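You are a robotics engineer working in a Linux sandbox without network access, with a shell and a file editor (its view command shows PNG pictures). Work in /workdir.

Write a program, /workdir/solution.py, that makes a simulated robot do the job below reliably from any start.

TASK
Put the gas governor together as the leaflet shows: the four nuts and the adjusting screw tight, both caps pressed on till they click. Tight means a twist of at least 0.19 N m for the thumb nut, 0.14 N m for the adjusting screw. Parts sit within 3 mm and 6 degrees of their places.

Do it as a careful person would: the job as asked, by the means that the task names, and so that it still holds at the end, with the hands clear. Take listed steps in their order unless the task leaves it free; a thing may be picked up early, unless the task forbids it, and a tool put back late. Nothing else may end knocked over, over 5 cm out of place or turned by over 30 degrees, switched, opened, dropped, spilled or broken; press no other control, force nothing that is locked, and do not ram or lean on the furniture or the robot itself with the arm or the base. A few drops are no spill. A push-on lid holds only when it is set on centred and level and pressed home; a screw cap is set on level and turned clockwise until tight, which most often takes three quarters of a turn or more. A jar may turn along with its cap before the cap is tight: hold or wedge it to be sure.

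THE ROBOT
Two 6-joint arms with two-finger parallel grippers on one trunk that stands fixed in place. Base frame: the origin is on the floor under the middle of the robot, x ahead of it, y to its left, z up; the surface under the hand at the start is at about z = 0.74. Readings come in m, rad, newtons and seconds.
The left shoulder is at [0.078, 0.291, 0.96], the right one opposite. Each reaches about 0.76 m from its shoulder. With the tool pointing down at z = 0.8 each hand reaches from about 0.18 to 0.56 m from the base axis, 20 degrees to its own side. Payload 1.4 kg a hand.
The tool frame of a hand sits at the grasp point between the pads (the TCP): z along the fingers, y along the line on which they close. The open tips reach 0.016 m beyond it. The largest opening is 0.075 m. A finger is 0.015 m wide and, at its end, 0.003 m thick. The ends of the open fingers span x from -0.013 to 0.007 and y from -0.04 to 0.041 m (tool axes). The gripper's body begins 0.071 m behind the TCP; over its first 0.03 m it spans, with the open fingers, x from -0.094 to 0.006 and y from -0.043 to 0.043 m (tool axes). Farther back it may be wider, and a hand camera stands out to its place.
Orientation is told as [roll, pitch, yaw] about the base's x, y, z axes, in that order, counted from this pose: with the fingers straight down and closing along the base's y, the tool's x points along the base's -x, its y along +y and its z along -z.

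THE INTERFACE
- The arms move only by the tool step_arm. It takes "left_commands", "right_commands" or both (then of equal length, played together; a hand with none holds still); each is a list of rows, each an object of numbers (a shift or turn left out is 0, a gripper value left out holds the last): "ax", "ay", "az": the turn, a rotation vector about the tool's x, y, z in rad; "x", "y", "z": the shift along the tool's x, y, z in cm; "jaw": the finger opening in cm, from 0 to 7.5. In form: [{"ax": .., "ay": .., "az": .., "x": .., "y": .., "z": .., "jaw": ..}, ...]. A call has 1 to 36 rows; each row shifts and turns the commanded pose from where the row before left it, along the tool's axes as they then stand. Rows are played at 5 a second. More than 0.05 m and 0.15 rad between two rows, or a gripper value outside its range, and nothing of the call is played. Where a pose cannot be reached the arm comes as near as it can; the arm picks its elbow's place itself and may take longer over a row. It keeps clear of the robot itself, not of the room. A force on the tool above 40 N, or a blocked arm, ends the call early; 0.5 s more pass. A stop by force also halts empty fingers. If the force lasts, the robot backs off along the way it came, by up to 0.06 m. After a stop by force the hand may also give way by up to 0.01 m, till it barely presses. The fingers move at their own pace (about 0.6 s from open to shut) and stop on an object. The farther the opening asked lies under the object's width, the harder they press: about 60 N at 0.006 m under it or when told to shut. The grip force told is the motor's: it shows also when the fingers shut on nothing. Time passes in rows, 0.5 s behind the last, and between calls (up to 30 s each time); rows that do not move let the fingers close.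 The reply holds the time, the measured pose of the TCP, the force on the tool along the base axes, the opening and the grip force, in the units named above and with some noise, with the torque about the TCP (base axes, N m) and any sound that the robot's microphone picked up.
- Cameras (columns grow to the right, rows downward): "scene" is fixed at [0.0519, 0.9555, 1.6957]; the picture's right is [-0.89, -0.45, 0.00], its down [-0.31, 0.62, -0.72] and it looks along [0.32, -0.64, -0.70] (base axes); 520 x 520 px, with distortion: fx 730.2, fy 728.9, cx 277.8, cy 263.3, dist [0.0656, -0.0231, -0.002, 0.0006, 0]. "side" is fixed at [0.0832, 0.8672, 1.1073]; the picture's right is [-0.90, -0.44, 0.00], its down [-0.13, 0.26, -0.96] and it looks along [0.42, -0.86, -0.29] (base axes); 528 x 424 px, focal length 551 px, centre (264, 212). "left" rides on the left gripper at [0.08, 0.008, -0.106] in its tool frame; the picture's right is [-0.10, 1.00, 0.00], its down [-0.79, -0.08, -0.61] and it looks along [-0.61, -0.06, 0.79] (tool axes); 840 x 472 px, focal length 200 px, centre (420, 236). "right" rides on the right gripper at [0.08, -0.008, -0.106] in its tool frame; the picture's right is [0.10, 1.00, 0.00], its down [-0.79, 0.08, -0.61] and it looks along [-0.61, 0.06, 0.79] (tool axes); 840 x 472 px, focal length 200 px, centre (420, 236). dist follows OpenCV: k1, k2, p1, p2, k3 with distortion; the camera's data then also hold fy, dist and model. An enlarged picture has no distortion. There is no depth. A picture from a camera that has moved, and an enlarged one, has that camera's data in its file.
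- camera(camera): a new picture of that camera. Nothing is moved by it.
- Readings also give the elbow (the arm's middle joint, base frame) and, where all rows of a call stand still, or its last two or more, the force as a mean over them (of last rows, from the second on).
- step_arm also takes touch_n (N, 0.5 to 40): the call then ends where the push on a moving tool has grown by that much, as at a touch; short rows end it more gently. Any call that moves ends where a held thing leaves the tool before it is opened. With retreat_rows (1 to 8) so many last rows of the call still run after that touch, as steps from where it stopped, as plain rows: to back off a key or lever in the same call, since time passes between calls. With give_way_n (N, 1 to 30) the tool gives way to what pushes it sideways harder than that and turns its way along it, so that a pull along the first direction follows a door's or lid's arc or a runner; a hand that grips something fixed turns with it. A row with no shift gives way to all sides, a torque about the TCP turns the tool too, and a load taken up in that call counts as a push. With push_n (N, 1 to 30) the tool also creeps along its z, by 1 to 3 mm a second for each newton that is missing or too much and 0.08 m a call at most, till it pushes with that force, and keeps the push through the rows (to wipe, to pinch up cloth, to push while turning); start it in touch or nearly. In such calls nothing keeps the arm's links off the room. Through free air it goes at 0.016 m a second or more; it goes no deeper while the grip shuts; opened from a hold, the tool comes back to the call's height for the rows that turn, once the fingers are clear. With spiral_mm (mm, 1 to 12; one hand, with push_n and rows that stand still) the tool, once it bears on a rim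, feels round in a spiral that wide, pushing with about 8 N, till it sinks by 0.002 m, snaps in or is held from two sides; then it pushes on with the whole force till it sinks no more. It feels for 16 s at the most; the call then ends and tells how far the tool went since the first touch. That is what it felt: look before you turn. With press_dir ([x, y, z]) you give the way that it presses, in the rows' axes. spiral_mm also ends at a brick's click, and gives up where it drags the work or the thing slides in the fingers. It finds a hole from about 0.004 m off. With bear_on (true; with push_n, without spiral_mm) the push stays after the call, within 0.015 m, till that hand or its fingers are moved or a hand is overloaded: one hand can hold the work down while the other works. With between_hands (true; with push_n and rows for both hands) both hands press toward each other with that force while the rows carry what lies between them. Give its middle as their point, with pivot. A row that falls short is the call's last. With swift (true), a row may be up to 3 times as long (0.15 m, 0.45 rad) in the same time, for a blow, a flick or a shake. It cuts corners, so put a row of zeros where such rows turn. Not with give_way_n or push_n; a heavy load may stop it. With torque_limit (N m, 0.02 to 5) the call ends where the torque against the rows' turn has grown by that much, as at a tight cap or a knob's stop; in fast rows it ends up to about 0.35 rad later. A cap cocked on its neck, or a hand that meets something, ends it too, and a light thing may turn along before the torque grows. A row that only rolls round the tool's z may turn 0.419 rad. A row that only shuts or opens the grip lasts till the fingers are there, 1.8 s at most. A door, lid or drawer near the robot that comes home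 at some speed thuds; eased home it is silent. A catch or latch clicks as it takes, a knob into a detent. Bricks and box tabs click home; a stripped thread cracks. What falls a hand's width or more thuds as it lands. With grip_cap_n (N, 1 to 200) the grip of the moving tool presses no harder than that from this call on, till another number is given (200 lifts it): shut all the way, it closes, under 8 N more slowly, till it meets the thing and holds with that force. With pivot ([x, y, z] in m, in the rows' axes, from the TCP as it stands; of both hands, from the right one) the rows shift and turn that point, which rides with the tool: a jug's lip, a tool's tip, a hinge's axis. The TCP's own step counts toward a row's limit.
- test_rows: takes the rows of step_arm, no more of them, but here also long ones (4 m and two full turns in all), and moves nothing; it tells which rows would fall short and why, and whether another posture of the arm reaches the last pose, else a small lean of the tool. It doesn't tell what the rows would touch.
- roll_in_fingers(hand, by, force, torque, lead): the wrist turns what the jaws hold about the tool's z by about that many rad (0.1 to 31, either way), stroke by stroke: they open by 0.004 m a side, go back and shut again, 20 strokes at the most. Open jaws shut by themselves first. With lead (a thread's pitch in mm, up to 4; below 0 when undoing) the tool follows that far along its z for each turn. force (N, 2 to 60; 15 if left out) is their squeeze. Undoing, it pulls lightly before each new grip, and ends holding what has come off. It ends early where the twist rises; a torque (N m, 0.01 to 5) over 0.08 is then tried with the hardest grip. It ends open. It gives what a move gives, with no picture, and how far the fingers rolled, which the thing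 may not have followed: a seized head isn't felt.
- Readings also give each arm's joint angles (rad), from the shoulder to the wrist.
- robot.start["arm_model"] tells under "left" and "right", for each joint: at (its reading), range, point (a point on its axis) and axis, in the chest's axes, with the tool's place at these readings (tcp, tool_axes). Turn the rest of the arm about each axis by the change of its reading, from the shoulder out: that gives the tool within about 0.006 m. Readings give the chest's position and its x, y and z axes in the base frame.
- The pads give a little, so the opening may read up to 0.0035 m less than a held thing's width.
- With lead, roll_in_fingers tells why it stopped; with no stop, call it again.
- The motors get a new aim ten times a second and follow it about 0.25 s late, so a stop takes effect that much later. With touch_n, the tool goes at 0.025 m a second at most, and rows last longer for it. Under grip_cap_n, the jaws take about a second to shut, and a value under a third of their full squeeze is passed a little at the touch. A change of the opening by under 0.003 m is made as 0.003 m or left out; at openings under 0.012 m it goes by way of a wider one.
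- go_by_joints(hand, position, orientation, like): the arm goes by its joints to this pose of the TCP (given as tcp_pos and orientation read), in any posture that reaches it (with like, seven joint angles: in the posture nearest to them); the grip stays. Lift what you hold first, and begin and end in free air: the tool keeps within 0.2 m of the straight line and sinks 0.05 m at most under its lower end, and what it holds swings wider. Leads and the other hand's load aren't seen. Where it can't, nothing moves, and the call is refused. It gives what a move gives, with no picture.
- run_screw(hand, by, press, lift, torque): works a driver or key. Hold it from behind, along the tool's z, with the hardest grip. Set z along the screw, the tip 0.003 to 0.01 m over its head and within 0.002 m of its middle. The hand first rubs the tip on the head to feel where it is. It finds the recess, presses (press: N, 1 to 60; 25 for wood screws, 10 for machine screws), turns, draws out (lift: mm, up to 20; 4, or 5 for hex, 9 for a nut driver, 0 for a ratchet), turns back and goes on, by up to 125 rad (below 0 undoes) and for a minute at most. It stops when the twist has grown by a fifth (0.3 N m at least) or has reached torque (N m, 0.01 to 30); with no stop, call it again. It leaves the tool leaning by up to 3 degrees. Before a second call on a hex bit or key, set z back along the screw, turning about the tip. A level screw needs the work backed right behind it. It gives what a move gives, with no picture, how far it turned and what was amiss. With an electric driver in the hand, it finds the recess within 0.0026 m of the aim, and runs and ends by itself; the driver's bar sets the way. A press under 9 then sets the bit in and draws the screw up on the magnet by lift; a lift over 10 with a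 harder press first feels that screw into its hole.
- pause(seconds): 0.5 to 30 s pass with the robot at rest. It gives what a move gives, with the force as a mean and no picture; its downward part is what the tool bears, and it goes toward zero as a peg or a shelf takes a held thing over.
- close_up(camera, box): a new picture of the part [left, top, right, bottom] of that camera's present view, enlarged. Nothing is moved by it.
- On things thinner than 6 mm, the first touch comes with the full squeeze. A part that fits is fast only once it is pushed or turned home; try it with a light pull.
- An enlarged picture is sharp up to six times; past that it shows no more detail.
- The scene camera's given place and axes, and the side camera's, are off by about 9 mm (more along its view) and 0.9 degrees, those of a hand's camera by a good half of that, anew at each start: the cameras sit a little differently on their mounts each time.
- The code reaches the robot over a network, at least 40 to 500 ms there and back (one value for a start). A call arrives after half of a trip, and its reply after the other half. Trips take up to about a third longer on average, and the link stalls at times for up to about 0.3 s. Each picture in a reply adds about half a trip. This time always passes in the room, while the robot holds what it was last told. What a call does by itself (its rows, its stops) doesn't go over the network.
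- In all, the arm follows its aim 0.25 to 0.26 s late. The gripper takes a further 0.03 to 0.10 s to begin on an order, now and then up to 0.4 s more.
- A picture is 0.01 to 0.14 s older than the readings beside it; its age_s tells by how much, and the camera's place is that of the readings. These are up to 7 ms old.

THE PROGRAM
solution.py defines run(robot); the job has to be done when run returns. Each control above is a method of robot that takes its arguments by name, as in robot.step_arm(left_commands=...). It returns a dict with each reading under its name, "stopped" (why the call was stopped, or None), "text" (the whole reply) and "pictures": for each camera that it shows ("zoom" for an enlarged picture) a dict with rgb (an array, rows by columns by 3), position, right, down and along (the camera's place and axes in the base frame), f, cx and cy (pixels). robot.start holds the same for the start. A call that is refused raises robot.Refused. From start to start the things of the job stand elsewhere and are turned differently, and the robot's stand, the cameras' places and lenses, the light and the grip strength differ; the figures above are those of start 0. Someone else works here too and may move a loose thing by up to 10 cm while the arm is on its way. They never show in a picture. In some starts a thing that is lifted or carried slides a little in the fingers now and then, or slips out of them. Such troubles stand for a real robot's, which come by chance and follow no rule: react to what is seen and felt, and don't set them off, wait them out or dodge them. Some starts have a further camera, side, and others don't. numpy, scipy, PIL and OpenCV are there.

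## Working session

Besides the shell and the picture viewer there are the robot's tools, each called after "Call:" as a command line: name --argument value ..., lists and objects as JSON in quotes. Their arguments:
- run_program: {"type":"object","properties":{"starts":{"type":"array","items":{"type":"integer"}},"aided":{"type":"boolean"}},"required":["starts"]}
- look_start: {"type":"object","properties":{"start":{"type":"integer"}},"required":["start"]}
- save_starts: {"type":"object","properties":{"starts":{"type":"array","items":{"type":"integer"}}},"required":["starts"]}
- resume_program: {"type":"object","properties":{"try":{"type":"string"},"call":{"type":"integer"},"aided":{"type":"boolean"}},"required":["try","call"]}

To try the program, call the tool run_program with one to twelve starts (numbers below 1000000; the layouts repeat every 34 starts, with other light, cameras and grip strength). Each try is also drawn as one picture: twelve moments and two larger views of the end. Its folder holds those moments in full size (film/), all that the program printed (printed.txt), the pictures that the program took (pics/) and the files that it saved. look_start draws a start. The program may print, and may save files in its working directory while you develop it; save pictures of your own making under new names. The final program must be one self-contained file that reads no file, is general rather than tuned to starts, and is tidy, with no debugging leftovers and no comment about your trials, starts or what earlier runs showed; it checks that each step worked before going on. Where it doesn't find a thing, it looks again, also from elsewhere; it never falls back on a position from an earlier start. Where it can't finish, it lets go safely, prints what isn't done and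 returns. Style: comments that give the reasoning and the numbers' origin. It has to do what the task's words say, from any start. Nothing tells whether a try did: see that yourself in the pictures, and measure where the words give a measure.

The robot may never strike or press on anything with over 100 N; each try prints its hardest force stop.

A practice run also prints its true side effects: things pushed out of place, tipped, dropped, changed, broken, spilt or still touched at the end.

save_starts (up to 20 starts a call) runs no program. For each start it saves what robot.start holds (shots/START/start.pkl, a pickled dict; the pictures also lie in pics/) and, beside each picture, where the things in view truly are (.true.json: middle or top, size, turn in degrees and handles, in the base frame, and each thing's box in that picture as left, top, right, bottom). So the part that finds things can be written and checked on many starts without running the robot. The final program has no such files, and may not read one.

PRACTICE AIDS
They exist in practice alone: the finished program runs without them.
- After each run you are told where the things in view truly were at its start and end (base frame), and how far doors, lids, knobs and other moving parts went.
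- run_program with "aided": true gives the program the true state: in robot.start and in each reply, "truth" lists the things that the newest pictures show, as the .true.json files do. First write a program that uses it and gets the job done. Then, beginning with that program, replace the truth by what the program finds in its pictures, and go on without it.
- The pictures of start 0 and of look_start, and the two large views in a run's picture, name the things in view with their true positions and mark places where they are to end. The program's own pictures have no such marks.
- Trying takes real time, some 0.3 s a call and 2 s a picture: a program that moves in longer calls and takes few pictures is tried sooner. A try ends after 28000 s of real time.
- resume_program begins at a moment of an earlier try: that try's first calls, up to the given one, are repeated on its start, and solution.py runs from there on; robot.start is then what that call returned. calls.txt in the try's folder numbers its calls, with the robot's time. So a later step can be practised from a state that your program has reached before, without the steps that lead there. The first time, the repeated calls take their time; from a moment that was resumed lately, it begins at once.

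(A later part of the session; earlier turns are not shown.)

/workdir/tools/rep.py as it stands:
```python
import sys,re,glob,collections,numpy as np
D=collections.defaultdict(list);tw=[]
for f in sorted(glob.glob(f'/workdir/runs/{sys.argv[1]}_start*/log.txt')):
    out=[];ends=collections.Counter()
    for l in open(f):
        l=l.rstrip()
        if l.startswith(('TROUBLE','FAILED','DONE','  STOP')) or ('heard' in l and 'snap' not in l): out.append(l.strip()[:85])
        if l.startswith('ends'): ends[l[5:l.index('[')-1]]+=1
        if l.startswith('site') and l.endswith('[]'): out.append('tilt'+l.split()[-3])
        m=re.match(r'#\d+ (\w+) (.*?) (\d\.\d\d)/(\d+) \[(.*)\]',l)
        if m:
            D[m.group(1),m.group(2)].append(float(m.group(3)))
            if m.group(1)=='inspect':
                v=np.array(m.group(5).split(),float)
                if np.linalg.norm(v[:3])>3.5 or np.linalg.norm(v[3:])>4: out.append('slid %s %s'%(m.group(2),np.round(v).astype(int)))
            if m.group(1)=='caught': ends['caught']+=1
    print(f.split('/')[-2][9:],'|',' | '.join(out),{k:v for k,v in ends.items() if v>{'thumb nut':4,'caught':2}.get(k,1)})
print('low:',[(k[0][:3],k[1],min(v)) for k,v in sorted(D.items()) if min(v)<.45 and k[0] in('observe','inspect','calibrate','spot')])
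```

Call:
run_program --starts '[102,104,114,148,150,152,153,136,137,142,144,145]' --aided true

```text
start 102: the program ran to its end; ended at 1893 s after 1447 calls; force stops 0; side effects: none; picture: runs/062_start102/film.png
truly, at the start (base frame, m): governor body middle [0.5, 0.113, 0.775], turned -97.0 degrees; filter ring middle [0.297, 0.059, 0.756], turned 43.0 degrees; valve spindle middle [0.408, 0.408, 0.762], turned 124.0 degrees; diaphragm middle [0.504, 0.297, 0.75], turned 113.0 degrees; spring middle [0.367, 0.097, 0.759], turned -91.0 degrees; spring button middle [0.373, 0.141, 0.747], turned -89.0 degrees; governor cover middle [0.47, -0.093, 0.775], turned -90.0 degrees; thumb nut middle [0.613, 0.149, 0.746], turned 26.0 degrees; thumb nut middle [0.446, -0.003, 0.746], turned 119.0 degrees; thumb nut middle [0.546, -0.19, 0.746], turned 40.0 degrees; thumb nut middle [0.622, 0.092, 0.746], turned 66.0 degrees; adjusting screw middle [0.351, -0.039, 0.752], turned 51.0 degrees; dust cap middle [0.37, -0.223, 0.753], turned -128.0 degrees; test point cap middle [0.483, 0.474, 0.749], turned 118.0 degrees
truly, at the end (base frame, m): governor body middle [0.364, 0.281, 0.775], turned 85.0 degrees; filter ring middle [0.364, 0.282, 0.768], turned 83.0 degrees; valve spindle middle [0.364, 0.282, 0.774], turned 100.0 degrees; diaphragm middle [0.364, 0.282, 0.796], turned 175.0 degrees; spring middle [0.364, 0.282, 0.819], turned -32.0 degrees; spring button middle [0.364, 0.282, 0.84], turned -68.0 degrees; governor cover middle [0.364, 0.282, 0.823], turned -96.0 degrees; thumb nut middle [0.399, 0.239, 0.8], turned -39.0 degrees; thumb nut middle [0.329, 0.324, 0.8], turned -33.0 degrees; thumb nut middle [0.407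, 0.317, 0.8], turned 166.0 degrees; thumb nut middle [0.322, 0.246, 0.8], turned -49.0 degrees; adjusting screw middle [0.364, 0.282, 0.861], turned 97.0 degrees; dust cap middle [0.364, 0.282, 0.864], turned -38.0 degrees; test point cap middle [0.37, 0.345, 0.792], turned -136.0 degrees; swirl disc middle [0.445, 0.72, 0.791], turned -90.0 degrees; swirl disc rest middle [0.445, 0.72, 0.745], turned -90.0 degrees

start 104: the program ran to its end; ended at 1962 s after 1276 calls; force stops 0; side effects: none; picture: runs/062_start104/film.png
truly, at the start (base frame, m): governor body middle [0.487, 0.187, 0.775], turned -75.0 degrees; filter ring middle [0.258, 0.111, 0.756], turned -16.0 degrees; valve spindle middle [0.381, 0.211, 0.762], turned -169.0 degrees; diaphragm middle [0.518, 0.366, 0.75], turned 58.0 degrees; spring middle [0.418, 0.311, 0.759], turned 38.0 degrees; spring button middle [0.472, 0.488, 0.747], turned -24.0 degrees; governor cover middle [0.494, 0.004, 0.775], turned 39.0 degrees; thumb nut middle [0.305, -0.092, 0.746], turned -124.0 degrees; thumb nut middle [0.292, 0.398, 0.746], turned -112.0 degrees; thumb nut middle [0.293, 0.249, 0.746], turned -174.0 degrees; thumb nut middle [0.371, -0.036, 0.746], turned -164.0 degrees; adjusting screw middle [0.397, -0.221, 0.752], turned 154.0 degrees; dust cap middle [0.408, -0.148, 0.753], turned -19.0 degrees; test point cap middle [0.401, 0.504, 0.749], turned 107.0 degrees
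truly, at the end (base frame, m): governor body middle [0.316, 0.053, 0.775], turned -1.0 degrees; filter ring middle [0.316, 0.054, 0.768], turned 6.0 degrees; valve spindle middle [0.316, 0.054, 0.774], turned 153.0 degrees; diaphragm middle [0.316, 0.053, 0.796], turned 179.0 degrees; spring middle [0.316, 0.054, 0.819], turned -16.0 degrees; spring button middle [0.316, 0.054, 0.84], turned -101.0 degrees; governor cover middle [0.317, 0.053, 0.823], turned 179.0 degrees; thumb nut middle [0.278, 0.093, 0.8], turned -90.0 degrees; thumb nut middle [0.276, 0.015, 0.8], turned 80.0 degrees; thumb nut middle [0.356, 0.092, 0.8], turned -140.0 degrees; thumb nut middle [0.354, 0.014, 0.8], turned 135.0 degrees; adjusting screw middle [0.317, 0.053, 0.861], turned -165.0 degrees; dust cap middle [0.317, 0.053, 0.865], turned 11.0 degrees; test point cap middle [0.38, 0.052, 0.792], turned 74.0 degrees; swirl disc middle [0.395, 0.82, 0.791], turned -90.0 degrees

start 114: the program ran to its end; ended at 1914 s after 1470 calls; force stops 0; side effects: none; picture: runs/062_start114/film.png
truly, at the start (base frame, m): governor body middle [0.656, 0.026, 0.775], turned -71.0 degrees; filter ring middle [0.474, 0.124, 0.756], turned 72.0 degrees; valve spindle middle [0.577, 0.228, 0.762], turned -171.0 degrees; diaphragm middle [0.341, 0.329, 0.75], turned -129.0 degrees; spring middle [0.338, 0.103, 0.759], turned -164.0 degrees; spring button middle [0.515, 0.297, 0.747], turned -172.0 degrees; governor cover middle [0.405, -0.046, 0.775], turned 111.0 degrees; thumb nut middle [0.45, 0.265, 0.746], turned -46.0 degrees; thumb nut middle [0.303, 0.037, 0.746], turned -55.0 degrees; thumb nut middle [0.484, -0.14, 0.746], turned -119.0 degrees; thumb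 nut middle [0.575, -0.071, 0.746], turned -49.0 degrees; adjusting screw middle [0.663, -0.168, 0.752], turned -19.0 degrees; dust cap middle [0.598, -0.145, 0.753], turned 148.0 degrees; test point cap middle [0.223, 0.21, 0.749], turned -58.0 degrees; swirl disc middle [0.053, 0.506, 0.791], turned -45.0 degrees; parts bin middle [0.41, 0.608, 0.8], turned -49.0 degrees
truly, at the end (base frame, m): governor body middle [0.369, -0.005, 0.775], turned 0.0 degrees; filter ring middle [0.369, -0.004, 0.768], turned 43.0 degrees; valve spindle middle [0.369, -0.004, 0.774], turned 144.0 degrees; diaphragm middle [0.369, -0.005, 0.796], turned -91.0 degrees; spring middle [0.368, -0.004, 0.819], turned 163.0 degrees; spring button middle [0.369, -0.005, 0.84], turned -165.0 degrees; governor cover middle [0.369, -0.005, 0.823], turned 89.0 degrees; thumb nut middle [0.33, -0.043, 0.8], turned 169.0 degrees; thumb nut middle [0.408, 0.034, 0.8], turned -17.0 degrees; thumb nut middle [0.33, 0.035, 0.8], turned -55.0 degrees; thumb nut middle [0.408, -0.044, 0.8], turned -139.0 degrees; adjusting screw middle [0.369, -0.005, 0.861], turned 13.0 degrees; dust cap middle [0.369, -0.005, 0.864], turned 176.0 degrees; test point cap middle [0.433, -0.005, 0.793], turned 176.0 degrees; swirl disc middle [0.053, 0.506, 0.791], turned -45.0 degrees; parts bin middle [0.41, 0.608, 0.8], turned -49.0 degrees

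start 148: the program ran to its end; ended at 2340 s after 1565 calls; force stops 0; side effects: none; picture: runs/062_start148/film.png
truly, at the start (base frame, m): governor body middle [0.656, 0.026, 0.775], turned -71.0 degrees; filter ring middle [0.474, 0.124, 0.756], turned 72.0 degrees; valve spindle middle [0.577, 0.228, 0.762], turned -171.0 degrees; diaphragm middle [0.341, 0.329, 0.75], turned -129.0 degrees; spring middle [0.338, 0.103, 0.759], turned -164.0 degrees; spring button middle [0.515, 0.297, 0.747], turned -172.0 degrees; governor cover middle [0.405, -0.046, 0.775], turned 111.0 degrees; thumb nut middle [0.45, 0.265, 0.746], turned -46.0 degrees; thumb nut middle [0.303, 0.037, 0.746], turned -55.0 degrees; thumb nut middle [0.484, -0.14, 0.746], turned -119.0 degrees; thumb nut middle [0.575, -0.071, 0.746], turned -49.0 degrees; adjusting screw middle [0.663, -0.168, 0.752], turned -19.0 degrees; dust cap middle [0.598, -0.145, 0.753], turned 148.0 degrees; test point cap middle [0.223, 0.21, 0.749], turned -58.0 degrees; swirl disc middle [0.053, 0.506, 0.791], turned -45.0 degrees; parts bin middle [0.41, 0.608, 0.8], turned -49.0 degrees
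truly, at the end (base frame, m): governor body middle [0.371, 0.281, 0.775], turned -5.0 degrees; filter ring middle [0.371, 0.282, 0.768], turned -23.0 degrees; valve spindle middle [0.371, 0.282, 0.774], turned -160.0 degrees; diaphragm middle [0.371, 0.281, 0.796], turned -95.0 degrees; spring middle [0.371, 0.281, 0.819], turned -141.0 degrees; spring button middle [0.37, 0.281, 0.84], turned -123.0 degrees; governor cover middle [0.37, 0.281, 0.823], turned 85.0 degrees; thumb nut middle [0.329, 0.246, 0.8], turned 171.0 degrees; thumb nut middle [0.414, 0.316, 0.8], turned -5.0 degrees; thumb nut middle [0.336, 0.324, 0.8], turned 12.0 degrees; thumb nut middle [0.406, 0.239, 0.8], turned -70.0 degrees; adjusting screw middle [0.37, 0.281, 0.861], turned 48.0 degrees; dust cap middle [0.37, 0.281, 0.864], turned -149.0 degrees; test point cap middle [0.435, 0.275, 0.792], turned -50.0 degrees; swirl disc middle [0.053, 0.506, 0.791], turned -45.0 degrees; parts bin middle [0.41, 0.608, 0.8], turned -49.0 degrees

start 150: the program ran to its end; ended at 2359 s after 1779 calls; force stops 0; side effects: none; picture: runs/062_start150/film.png
truly, at the start (base frame, m): governor body middle [0.602, 0.126, 0.775], turned -39.0 degrees; filter ring middle [0.383, 0.338, 0.756], turned -31.0 degrees; valve spindle middle [0.499, 0.297, 0.762], turned 8.0 degrees; diaphragm middle [0.42, -0.057, 0.75], turned 17.0 degrees; spring middle [0.438, 0.185, 0.759], turned -165.0 degrees; spring button middle [0.532, -0.018, 0.747], turned -67.0 degrees; governor cover middle [0.575, -0.167, 0.775], turned -67.0 degrees; thumb nut middle [0.718, -0.31, 0.746], turned 104.0 degrees; thumb nut middle [0.442, 0.038, 0.746], turned 16.0 degrees; thumb nut middle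 [0.443, -0.292, 0.746], turned 98.0 degrees; thumb nut middle [0.661, -0.057, 0.746], turned 104.0 degrees; adjusting screw middle [0.382, -0.248, 0.752], turned -111.0 degrees; dust cap middle [0.555, -0.333, 0.753], turned -40.0 degrees; test point cap middle [0.341, 0.098, 0.749], turned 78.0 degrees
truly, at the end (base frame, m): governor body middle [0.396, 0.459, 0.775], turned 24.0 degrees; filter ring middle [0.396, 0.458, 0.768], turned -17.0 degrees; valve spindle middle [0.396, 0.459, 0.774], turned 60.0 degrees; diaphragm middle [0.395, 0.459, 0.796], turned -156.0 degrees; spring middle [0.395, 0.459, 0.819], turned -126.0 degrees; spring button middle [0.395, 0.46, 0.84], turned 11.0 degrees; governor cover middle [0.396, 0.46, 0.823], turned 23.0 degrees; thumb nut middle [0.447, 0.439, 0.8], turned 151.0 degrees; thumb nut middle [0.416, 0.511, 0.8], turned 164.0 degrees; thumb nut middle [0.345, 0.479, 0.8], turned -115.0 degrees; thumb nut middle [0.376, 0.408, 0.8], turned 64.0 degrees; adjusting screw middle [0.396, 0.46, 0.861], turned -6.0 degrees; dust cap middle [0.396, 0.46, 0.864], turned 75.0 degrees; test point cap middle [0.455, 0.485, 0.792], turned 136.0 degrees; swirl disc rest middle [0.545, 0.62, 0.745], turned -90.0 degrees

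start 152: the program ran to its end; ended at 2058 s after 1477 calls; force stops 0; side effects: none; picture: runs/062_start152/film.png
truly, at the start (base frame, m): governor body middle [0.575, -0.03, 0.775], turned 170.0 degrees; filter ring middle [0.553, 0.184, 0.756], turned -93.0 degrees; valve spindle middle [0.441, 0.169, 0.762], turned 67.0 degrees; diaphragm middle [0.378, 0.008, 0.75], turned -94.0 degrees; spring middle [0.653, 0.077, 0.759], turned -59.0 degrees; spring button middle [0.585, 0.083, 0.747], turned 172.0 degrees; governor cover middle [0.536, -0.213, 0.775], turned 96.0 degrees; thumb nut middle [0.323, -0.197, 0.746], turned -53.0 degrees; thumb nut middle [0.397, -0.144, 0.746], turned -145.0 degrees; thumb nut middle [0.409, -0.089, 0.746], turned -137.0 degrees; thumb nut middle [0.337, -0.147, 0.746], turned -154.0 degrees; adjusting screw middle [0.617, -0.298, 0.752], turned -89.0 degrees; dust cap middle [0.448, -0.38, 0.753], turned -30.0 degrees; test point cap middle [0.525, 0.136, 0.749], turned -160.0 degrees; swirl disc middle [0.495, 0.62, 0.791], turned -90.0 degrees; swirl disc rest middle [0.495, 0.62, 0.745], turned -90.0 degrees
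truly, at the end (base frame, m): governor body middle [0.35, 0.011, 0.775], turned -92.0 degrees; filter ring middle [0.35, 0.012, 0.768], turned -123.0 degrees; valve spindle middle [0.35, 0.012, 0.774], turned 43.0 degrees; diaphragm middle [0.351, 0.011, 0.796], turned -92.0 degrees; spring middle [0.35, 0.011, 0.819], turned -82.0 degrees; governor cover middle [0.35, 0.011, 0.823], turned 178.0 degrees; thumb nut middle [0.388, -0.029, 0.8], turned -104.0 degrees; thumb nut middle [0.31, -0.027, 0.8], turned 28.0 degrees; thumb nut middle [0.39, 0.049, 0.8], turned -77.0 degrees; thumb nut middle [0.312, 0.051, 0.8], turned -98.0 degrees; adjusting screw middle [0.35, 0.011, 0.861], turned -39.0 degrees; dust cap middle [0.35, 0.01, 0.865], turned 32.0 degrees; test point cap middle [0.348, -0.053, 0.792], turned -135.0 degrees; swirl disc middle [0.495, 0.62, 0.791], turned -90.0 degrees; swirl disc rest middle [0.495, 0.62, 0.745], turned -90.0 degrees; ignition electrode middle [0.543, 0.72, 0.795], turned 0.0 degrees

start 153: the program ran to its end; ended at 2132 s after 1640 calls; force stops 0; side effects: none; picture: runs/062_start153/film.png
truly, at the start (base frame, m): governor body middle [0.533, 0.063, 0.775], turned -85.0 degrees; filter ring middle [0.555, -0.126, 0.756], turned 29.0 degrees; valve spindle middle [0.578, 0.345, 0.762], turned -180.0 degrees; diaphragm middle [0.324, 0.138, 0.75], turned -65.0 degrees; spring middle [0.576, 0.201, 0.759], turned -127.0 degrees; spring button middle [0.429, -0.001, 0.747], turned -71.0 degrees; governor cover middle [0.499, -0.305, 0.775], turned -3.0 degrees; thumb nut middle [0.592, -0.336, 0.746], turned 178.0 degrees; thumb nut middle [0.261, -0.004, 0.746], turned 177.0 degrees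; thumb nut middle [0.441, -0.103, 0.746], turned -54.0 degrees; thumb nut middle [0.432, -0.171, 0.746], turned 122.0 degrees; adjusting screw middle [0.361, -0.12, 0.752], turned -151.0 degrees; dust cap middle [0.312, -0.227, 0.753], turned 56.0 degrees; test point cap middle [0.345, 0.254, 0.749], turned -61.0 degrees
truly, at the end (base frame, m): governor body middle [0.345, -0.004, 0.775], turned -3.0 degrees; filter ring middle [0.345, -0.003, 0.768], turned 56.0 degrees; valve spindle middle [0.345, -0.003, 0.774], turned 125.0 degrees; diaphragm middle [0.345, -0.003, 0.796], turned -3.0 degrees; spring middle [0.345, -0.003, 0.819], turned 174.0 degrees; spring button middle [0.345, -0.003, 0.84], turned 26.0 degrees; governor cover middle [0.345, -0.004, 0.823], turned 86.0 degrees; thumb nut middle [0.382, -0.045, 0.8], turned 100.0 degrees; thumb nut middle [0.386, 0.033, 0.8], turned -90.0 degrees; thumb nut middle [0.304, -0.04, 0.8], turned -66.0 degrees; thumb nut middle [0.308, 0.038, 0.8], turned -178.0 degrees; adjusting screw middle [0.345, -0.004, 0.861], turned -118.0 degrees; dust cap middle [0.345, -0.004, 0.865], turned 89.0 degrees; test point cap middle [0.409, -0.007, 0.792], turned 151.0 degrees; swirl disc middle [0.445, 0.67, 0.791], turned -90.0 degrees; swirl disc rest middle [0.445, 0.67, 0.745], turned -90.0 degrees

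start 136: the program ran to its end; ended at 2064 s after 1543 calls; force stops 0; side effects: none; picture: runs/062_start136/film.png
truly, at the start (base frame, m): governor body middle [0.5, 0.113, 0.775], turned -97.0 degrees; filter ring middle [0.297, 0.059, 0.756], turned 43.0 degrees; valve spindle middle [0.408, 0.408, 0.762], turned 124.0 degrees; diaphragm middle [0.504, 0.297, 0.75], turned 113.0 degrees; spring middle [0.367, 0.097, 0.759], turned -91.0 degrees; spring button middle [0.373, 0.141, 0.747], turned -89.0 degrees; governor cover middle [0.47, -0.093, 0.775], turned -90.0 degrees; thumb nut middle [0.613, 0.149, 0.746], turned 26.0 degrees; thumb nut middle [0.446, -0.003, 0.746], turned 119.0 degrees; thumb nut middle [0.546, -0.19, 0.746], turned 40.0 degrees; thumb nut middle [0.622, 0.092, 0.746], turned 66.0 degrees; adjusting screw middle [0.351, -0.039, 0.752], turned 51.0 degrees; dust cap middle [0.37, -0.223, 0.753], turned -128.0 degrees; test point cap middle [0.483, 0.474, 0.749], turned 118.0 degrees
truly, at the end (base frame, m): governor body middle [0.364, 0.282, 0.775], turned 86.0 degrees; filter ring middle [0.364, 0.281, 0.768], turned 76.0 degrees; valve spindle middle [0.365, 0.282, 0.774], turned 101.0 degrees; diaphragm middle [0.364, 0.282, 0.796], turned 176.0 degrees; spring middle [0.364, 0.282, 0.819], turned -32.0 degrees; spring button middle [0.363, 0.282, 0.84], turned -66.0 degrees; governor cover middle [0.364, 0.283, 0.823], turned -94.0 degrees; thumb nut middle [0.4, 0.24, 0.8], turned -10.0 degrees; thumb nut middle [0.328, 0.324, 0.8], turned -46.0 degrees; thumb nut middle [0.406, 0.318, 0.8], turned 164.0 degrees; thumb nut middle [0.323, 0.246, 0.8], turned -47.0 degrees; adjusting screw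 middle [0.364, 0.283, 0.861], turned 97.0 degrees; dust cap middle [0.364, 0.283, 0.864], turned -38.0 degrees; test point cap middle [0.369, 0.346, 0.792], turned -135.0 degrees; swirl disc middle [0.445, 0.72, 0.791], turned -90.0 degrees; swirl disc rest middle [0.445, 0.72, 0.745], turned -90.0 degrees

start 137: the program ran to its end; ended at 1889 s after 1350 calls; force stops 0; side effects: none; picture: runs/062_start137/film.png
truly, at the start (base frame, m): governor body middle [0.393, 0.178, 0.775], turned 1.0 degrees; filter ring middle [0.526, 0.104, 0.756], turned 89.0 degrees; valve spindle middle [0.354, 0.289, 0.762], turned 125.0 degrees; diaphragm middle [0.517, 0.475, 0.75], turned 162.0 degrees; spring middle [0.399, 0.414, 0.759], turned -131.0 degrees; spring button middle [0.325, 0.46, 0.747], turned 71.0 degrees; governor cover middle [0.559, -0.095, 0.775], turned -9.0 degrees; thumb nut middle [0.523, 0.174, 0.746], turned -158.0 degrees; thumb nut middle [0.431, 0.035, 0.746], turned -108.0 degrees; thumb nut middle [0.635, 0.248, 0.746], turned -136.0 degrees; thumb nut middle [0.495, 0.024, 0.746], turned 76.0 degrees; adjusting screw middle [0.332, -0.098, 0.752], turned 24.0 degrees; dust cap middle [0.657, 0.117, 0.753], turned -80.0 degrees; test point cap middle [0.488, 0.344, 0.749], turned 53.0 degrees
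truly, at the end (base frame, m): governor body middle [0.394, 0.179, 0.775], turned 0.0 degrees; filter ring middle [0.393, 0.179, 0.768], turned -167.0 degrees; valve spindle middle [0.394, 0.18, 0.774], turned 103.0 degrees; diaphragm middle [0.394, 0.18, 0.796], turned -180.0 degrees; spring middle [0.394, 0.179, 0.819], turned -174.0 degrees; spring button middle [0.394, 0.179, 0.84], turned 15.0 degrees; governor cover middle [0.394, 0.18, 0.823], turned 90.0 degrees; thumb nut middle [0.355, 0.14, 0.8], turned 168.0 degrees; thumb nut middle [0.433, 0.219, 0.8], turned -20.0 degrees; thumb nut middle [0.433, 0.141, 0.8], turned 150.0 degrees; thumb nut middle [0.355, 0.218, 0.8], turned -91.0 degrees; adjusting screw middle [0.394, 0.18, 0.861], turned 146.0 degrees; dust cap middle [0.394, 0.18, 0.865], turned -109.0 degrees; test point cap middle [0.458, 0.18, 0.792], turned 44.0 degrees

start 142: the program ran to its end; ended at 1991 s after 1466 calls; force stops 0; side effects: none; picture: runs/062_start142/film.png
truly, at the start (base frame, m): governor body middle [0.506, 0.139, 0.775], turned 8.0 degrees; filter ring middle [0.563, 0.264, 0.756], turned 160.0 degrees; valve spindle middle [0.536, 0.339, 0.762], turned 54.0 degrees; diaphragm middle [0.352, 0.22, 0.75], turned -12.0 degrees; spring middle [0.438, 0.38, 0.759], turned 162.0 degrees; spring button middle [0.471, 0.308, 0.747], turned 57.0 degrees; governor cover middle [0.498, -0.145, 0.775], turned 80.0 degrees; thumb nut middle [0.625, 0.065, 0.746], turned 18.0 degrees; thumb nut middle [0.569, -0.263, 0.746], turned 119.0 degrees; thumb nut middle [0.404, -0.038, 0.746], turned -108.0 degrees; thumb nut middle [0.538, 0.023, 0.746], turned -43.0 degrees; adjusting screw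 middle [0.656, -0.066, 0.752], turned -123.0 degrees; dust cap middle [0.484, -0.317, 0.753], turned 2.0 degrees; test point cap middle [0.642, 0.021, 0.749], turned -160.0 degrees
truly, at the end (base frame, m): governor body middle [0.349, -0.014, 0.775], turned -1.0 degrees; filter ring middle [0.349, -0.013, 0.768], turned -142.0 degrees; valve spindle middle [0.349, -0.013, 0.774], turned 72.0 degrees; diaphragm middle [0.349, -0.014, 0.796], turned -1.0 degrees; spring middle [0.349, -0.014, 0.819], turned 98.0 degrees; spring button middle [0.349, -0.015, 0.84], turned 4.0 degrees; governor cover middle [0.349, -0.015, 0.823], turned 89.0 degrees; thumb nut middle [0.387, -0.054, 0.8], turned -166.0 degrees; thumb nut middle [0.311, 0.026, 0.8], turned -54.0 degrees; thumb nut middle [0.389, 0.024, 0.8], turned -97.0 degrees; thumb nut middle [0.309, -0.052, 0.8], turned -170.0 degrees; adjusting screw middle [0.349, -0.015, 0.861], turned -100.0 degrees; dust cap middle [0.349, -0.014, 0.865], turned 49.0 degrees; test point cap middle [0.413, -0.016, 0.792], turned -124.0 degrees; swirl disc middle [0.495, 0.72, 0.791], turned -90.0 degrees; swirl disc rest middle [0.495, 0.72, 0.745], turned -90.0 degrees

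start 144: the program ran to its end; ended at 2882 s after 1567 calls; force stops 0; side effects: none; picture: runs/062_start144/film.png
truly, at the start (base frame, m): governor body middle [0.4, 0.416, 0.775], turned -32.0 degrees; filter ring middle [0.313, 0.202, 0.756], turned -93.0 degrees; valve spindle middle [0.268, 0.447, 0.762], turned 121.0 degrees; diaphragm middle [0.602, 0.477, 0.75], turned 75.0 degrees; spring middle [0.305, 0.276, 0.759], turned 86.0 degrees; spring button middle [0.33, 0.545, 0.747], turned 18.0 degrees; governor cover middle [0.502, -0.109, 0.775], turned 177.0 degrees; thumb nut middle [0.565, 0.072, 0.746], turned -32.0 degrees; thumb nut middle [0.552, 0.231, 0.746], turned -131.0 degrees; thumb nut middle [0.479, 0.077, 0.746], turned 119.0 degrees; thumb nut middle [0.395, 0.195, 0.746], turned 68.0 degrees; adjusting screw middle [0.342, 0.019, 0.752], turned -177.0 degrees; dust cap middle [0.387, -0.11, 0.753], turned -9.0 degrees; test point cap middle [0.542, 0.329, 0.749], turned 24.0 degrees
truly, at the end (base frame, m): governor body middle [0.401, 0.413, 0.775], turned 17.0 degrees; filter ring middle [0.401, 0.413, 0.768], turned -54.0 degrees; valve spindle middle [0.402, 0.413, 0.774], turned 73.0 degrees; diaphragm middle [0.401, 0.413, 0.796], turned -163.0 degrees; spring middle [0.401, 0.413, 0.819], turned 108.0 degrees; governor cover middle [0.401, 0.414, 0.823], turned 17.0 degrees; thumb nut middle [0.45, 0.387, 0.8], turned -74.0 degrees; thumb nut middle [0.352, 0.439, 0.8], turned 11.0 degrees; thumb nut middle [0.375, 0.365, 0.8], turned 111.0 degrees; thumb nut middle [0.427, 0.462, 0.8], turned 113.0 degrees; adjusting screw middle [0.401, 0.414, 0.861], turned -115.0 degrees; dust cap middle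 [0.401, 0.414, 0.864], turned -98.0 degrees; test point cap middle [0.462, 0.432, 0.792], turned 126.0 degrees

start 145: the program ran to its end; ended at 2423 s after 1587 calls; force stops 0; side effects: none; picture: runs/062_start145/film.png
truly, at the start (base frame, m): governor body middle [0.471, 0.348, 0.775], turned 3.0 degrees; filter ring middle [0.612, 0.287, 0.756], turned 141.0 degrees; valve spindle middle [0.385, 0.447, 0.762], turned 79.0 degrees; diaphragm middle [0.34, 0.046, 0.75], turned -67.0 degrees; spring middle [0.616, 0.205, 0.759], turned -43.0 degrees; spring button middle [0.583, 0.07, 0.747], turned 103.0 degrees; governor cover middle [0.482, 0.078, 0.775], turned 180.0 degrees; thumb nut middle [0.568, -0.129, 0.746], turned -102.0 degrees; thumb nut middle [0.528, 0.213, 0.746], turned -131.0 degrees; thumb nut middle [0.372, -0.169, 0.746], turned -120.0 degrees; thumb nut middle [0.485, -0.027, 0.746], turned 70.0 degrees; adjusting screw middle [0.272, -0.132, 0.752], turned -165.0 degrees; dust cap middle [0.441, -0.191, 0.753], turned -95.0 degrees; test point cap middle [0.338, 0.2, 0.749], turned -167.0 degrees
truly, at the end (base frame, m): governor body middle [0.315, 0.051, 0.775], turned -91.0 degrees; filter ring middle [0.315, 0.051, 0.768], turned 90.0 degrees; valve spindle middle [0.315, 0.051, 0.774], turned 6.0 degrees; diaphragm middle [0.315, 0.051, 0.796], turned -2.0 degrees; spring middle [0.315, 0.051, 0.819], turned -89.0 degrees; spring button middle [0.314, 0.051, 0.84], turned 92.0 degrees; governor cover middle [0.315, 0.051, 0.823], turned -91.0 degrees; thumb nut middle [0.275, 0.013, 0.8], turned -108.0 degrees; thumb nut middle [0.355, 0.09, 0.8], turned -56.0 degrees; thumb nut middle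 [0.353, 0.012, 0.8], turned -172.0 degrees; thumb nut middle [0.277, 0.091, 0.8], turned -168.0 degrees; adjusting screw middle [0.315, 0.051, 0.861], turned -165.0 degrees; dust cap middle [0.315, 0.051, 0.865], turned -56.0 degrees; test point cap middle [0.313, -0.012, 0.792], turned 125.0 degrees; swirl disc middle [0.445, 0.77, 0.791], turned -90.0 degrees; swirl disc rest middle [0.445, 0.77, 0.745], turned -90.0 degrees
```

```bash
cd /workdir; cp -r src /tmp/src_062; python3 tools/rep.py 062
```

```text
102 | tilt0 | TROUBLE the thumb nut is not where it was 641.2 | slid thumb nut [1 0 0 0 4 0] | DONE 1887.6 real 2431 {}
104 | tilt0 | TROUBLE the diaphragm is not where it was 448.6 | DONE 1952.8 real 2432 {}
114 | tilt48 | DONE 1906.2 real 2392 {}
136 | tilt0 | >> t425 heard: thud | STOP t425 stopped in row 2 (left hand): the held thing left the tool; the commanded p | TROUBLE the diaphragm is not in the fingers 425.8 | TROUBLE the thumb nut is not where it was 781.9 | TROUBLE the thumb nut is not in the fingers 1099.1 | STOP t1100 stopped in row 1 (left hand): the held thing left the tool; the commanded  | DONE 2058.5 real 2590 {'filter ring': 2}
137 | TROUBLE the diaphragm is not where it was 314.4 | DONE 1881.3 real 2375 {}
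142 | tilt0 | TROUBLE the thumb nut is not where it was 1356.6 | DONE 1983.8 real 2483 {}
144 | tilt0 | TROUBLE the diaphragm is not where it was 512.6 | slid cover [ 0  0  1 -1  0  7] | >> t2589 heard: thud | STOP t2589 stopped in row 8 (left hand): the held thing left the tool; the commanded  | TROUBLE the dust cap is not in the fingers 2590.6 | TROUBLE the dust cap has moved 2730.0 | DONE 2873.7 real 3062 {}
145 | tilt0 | DONE 2415.3 real 2967 {}
148 | tilt48 | slid body [-3  0  7  3 -8  0] | TROUBLE the filter ring is not where it was 383.1 | DONE 2333.8 real 2701 {}
150 | tilt30 | STOP t388 stopped in row 24 (left hand): the held thing left the tool; the commanded  | TROUBLE the diaphragm is not in the fingers 388.6 | >> t1290 heard: thud | STOP t1290 stopped in row 1 (right hand): the held thing left the tool; the commanded | TROUBLE the thumb nut is not in the fingers 1291.4 | >> t1482 heard: thud | STOP t1482 stopped in row 16 (left hand): the held thing left the tool; the commanded | TROUBLE the thumb nut is not in the fingers 1483.3 | DONE 2354.0 real 2799 {'filter ring': 2}
152 | TROUBLE the cover is not where it was 209.3 | tilt37 | DONE 2049.9 real 2522 {}
153 | tilt22 | >> t812 heard: thud | STOP t812 stopped in row 4 (right hand): the held thing left the tool; the commanded  | TROUBLE the cover is not in the fingers 812.9 | DONE 2124.6 real 2666 {}
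low: [('cal', 'right', 0.13), ('ins', 'body', 0.21), ('ins', 'diaphragm', 0.4), ('obs', 'body', 0.35), ('obs', 'cover', 0.05), ('obs', 'diaphragm', 0.04), ('obs', 'dust cap', 0.27), ('obs', 'filter ring', 0.03), ('obs', 'spring', 0.44), ('obs', 'thumb nut', 0.04), ('spo', 'body', 0.24)]
```

```bash
cd /workdir; for r in 062_start148 062_start114; do echo == $r; awk '/^site/{p=1} /STEP/{if(p)exit} p' runs/$r/log.txt | grep -v "surveyed\|examine\| lower " | grep "site\|body\|shift" | cut -c1-150; done; for r in 136 150 144 153; do grep -B6 "TROUBLE.*fingers" runs/062_start$r/log.txt | cut -c1-130 | grep -v "^  sink"; done | head -70
```

```text
== 062_start148
site [360.00 280.00 740.00] -94 left 48 59 ['diaphragm']
shift diaphragm [339.53 328.49] [305.00 430.00] 0 0 left 0
site [372.00 280.00 740.00] -4 left 48 35 ['thumb nut']
shift thumb nut [450.44 264.41] [470.00 205.00] 0 0 left 0
site [372.00 280.00 740.00] -4 left 48 35 []
#40 observe body 0.74/467 [ 2.05 -3.53  0.89 -0.05]
#41 observe body 0.74/448 [ 0.24 -0.23 -0.15 -0.13]
#42 inspect body 0.64/348 [ 0.26  2.65  1.15  1.27 -1.52  0.87]
#43 inspect body 0.56/389 [-2.61 -0.47  6.70  2.67 -8.03  0.22]
#44 observe body 0.78/483 [0.88 0.30 0.04 0.33]
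== 062_start114
site [360.00  -8.00 740.00] 0 left 48 35 ['cover', 'thumb nut']
shift cover [402.39 -46.95] [ 590.00 -260.00] 0 0 right 22
site [360.00  -8.00 740.00] 0 left 48 35 ['thumb nut']
shift thumb nut [302.39  37.00] [260.00  70.00] 0 0 left 0
site [360.00  -8.00 740.00] 0 left 48 35 []
#39 observe body 0.73/472 [ 1.66 -2.68  0.11  0.02]
#40 observe body 0.71/452 [ 0.85 -0.96  0.77 -0.05]
#41 inspect body 0.53/335 [ 0.33  0.47  2.56  1.32 -1.78  0.44]
#42 inspect body 0.21/335 [0.26 0.51 0.53 1.68 0.67 1.58]
#43 observe body 0.71/476 [2.27 1.26 1.72 1.13]
#56 observe diaphragm 0.65/316 [-0.23 -0.44  0.15 -0.09]
t418 l lower p [502.77 298.50 759.49] F [-0.10  0.20  0.70] w38.6 g0 
t420 l shut p [502.89 296.90 758.87] F [ 0.60 -0.80 -0.20] w25.8 g2 
#57 inspect diaphragm 0.64/288 [-0.01 -0.13  0.71 -0.02  0.56 -0.45]
  >> t425 heard: thud
  STOP t425 stopped in row 2 (left hand): the held thing left the tool; the commanded pose is now the measured one
TROUBLE the diaphragm is not in the fingers 425.8
--
t1077 l lower p [464.97 187.22 758.38] F [-1.40  0.50  1.00] w23.2 g28 stopped in row 3 (left hand): the force on the tool changed
#132 observe thumb nut 0.64/137 [ 0.76  0.27  0.14 -0.00]
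#133 observe thumb nut 0.75/155 [-0.46 -2.65 -1.65 -0.00]
#134 observe thumb nut 0.73/156 [ 0.28  0.59  0.66 -0.00]
t1094 l lower p [472.02 188.39 759.04] F [-3.10  0.80  0.60] w36.0 g0 
t1097 l shut p [471.22 188.69 759.43] F [ 0.50  0.40 -0.90] w22.6 g28 
TROUBLE the thumb nut is not in the fingers 1099.1
#53 observe diaphragm 0.67/317 [-1.12 -1.44  1.10 -0.12]
t370 l lower p [419.54 -61.88 764.74] F [ 1.40 -1.40  0.60] w38.6 g0 
t370 l lower p [416.98 -60.17 762.25] F [ 3.10 -2.60 -1.30] w38.6 g0 
t376 l shut p [418.22 -60.66 761.96] F [-2.20  2.20  0.00] w24.1 g2 
#54 inspect diaphragm 0.47/290 [ 0.86  0.10 -0.67 -0.07  0.18 -0.11]
  STOP t388 stopped in row 24 (left hand): the held thing left the tool; the commanded pose is now the measured one
TROUBLE the diaphragm is not in the fingers 388.6
--
#151 observe thumb nut 0.67/155 [ 0.11 -1.26 -0.07 -0.00]
t1282 r lower p [ 441.37 -295.97  760.89] F [-1.00 -0.20  0.80] w35.6 g0 
t1285 r shut p [ 441.59 -293.96  761.70] F [-0.20  0.70  0.00] w23.1 g26 
#152 inspect thumb nut 0.73/125 [-0.34 -0.12 -0.38  0.45  0.30  0.00]
  >> t1290 heard: thud
  STOP t1290 stopped in row 1 (right hand): the held thing left the tool; the commanded pose is now the measured one
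TROUBLE the thumb nut is not in the fingers 1291.4
--
#170 observe thumb nut 0.72/156 [-1.46 -1.66  0.21  0.00]
t1471 l lower p [362.13   6.92 759.43] F [-0.10 -0.50  0.20] w36.0 g0 
t1474 l shut p [363.13   6.12 759.78] F [0.00 0.40 0.00] w22.8 g26 
#171 inspect thumb nut 0.72/120 [-1.29  0.60 -1.38 -0.25  0.49  0.00]
  >> t1482 heard: thud
  STOP t1482 stopped in row 16 (left hand): the held thing left the tool; the commanded pose is now the measured one
TROUBLE the thumb nut is not in the fingers 1483.3
#223 observe dust cap 0.66/161 [-1.53 -1.00  0.16  0.00]
t2574 l lower p [314.99 -41.29 769.19] F [-0.20  2.00  0.50] w55.2 g0 
t2580 l shut p [315.62 -41.71 771.18] F [ 0.00 -1.00 -0.30] w42.0 g21 
#224 inspect dust cap 0.64/148 [-0.03 -0.91 -0.06  1.32 -0.36 -0.01]
  >> t2589 heard: thud
  STOP t2589 stopped in row 8 (left hand): the held thing left the tool; the commanded pose is now the measured one
TROUBLE the dust cap is not in the fingers 2590.6
t804 r lower p [ 504.89 -305.29  796.05] F [-0.80 -0.10  0.90] w47.8 g0 
t804 r lower p [ 505.00 -305.80  794.46] F [ 0.40 -0.10  0.80] w47.8 g0 
t808 r shut p [ 505.88 -305.38  793.88] F [ 3.10 -1.30  1.60] w35.4 g53 
#117 inspect cover 0.75/346 [ 0.31 -0.01  0.44  0.33 -0.52  0.14]
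  >> t812 heard: thud
  STOP t812 stopped in row 4 (right hand): the held thing left the tool; the commanded pose is now the measured one
TROUBLE the cover is not in the fingers 812.9
```

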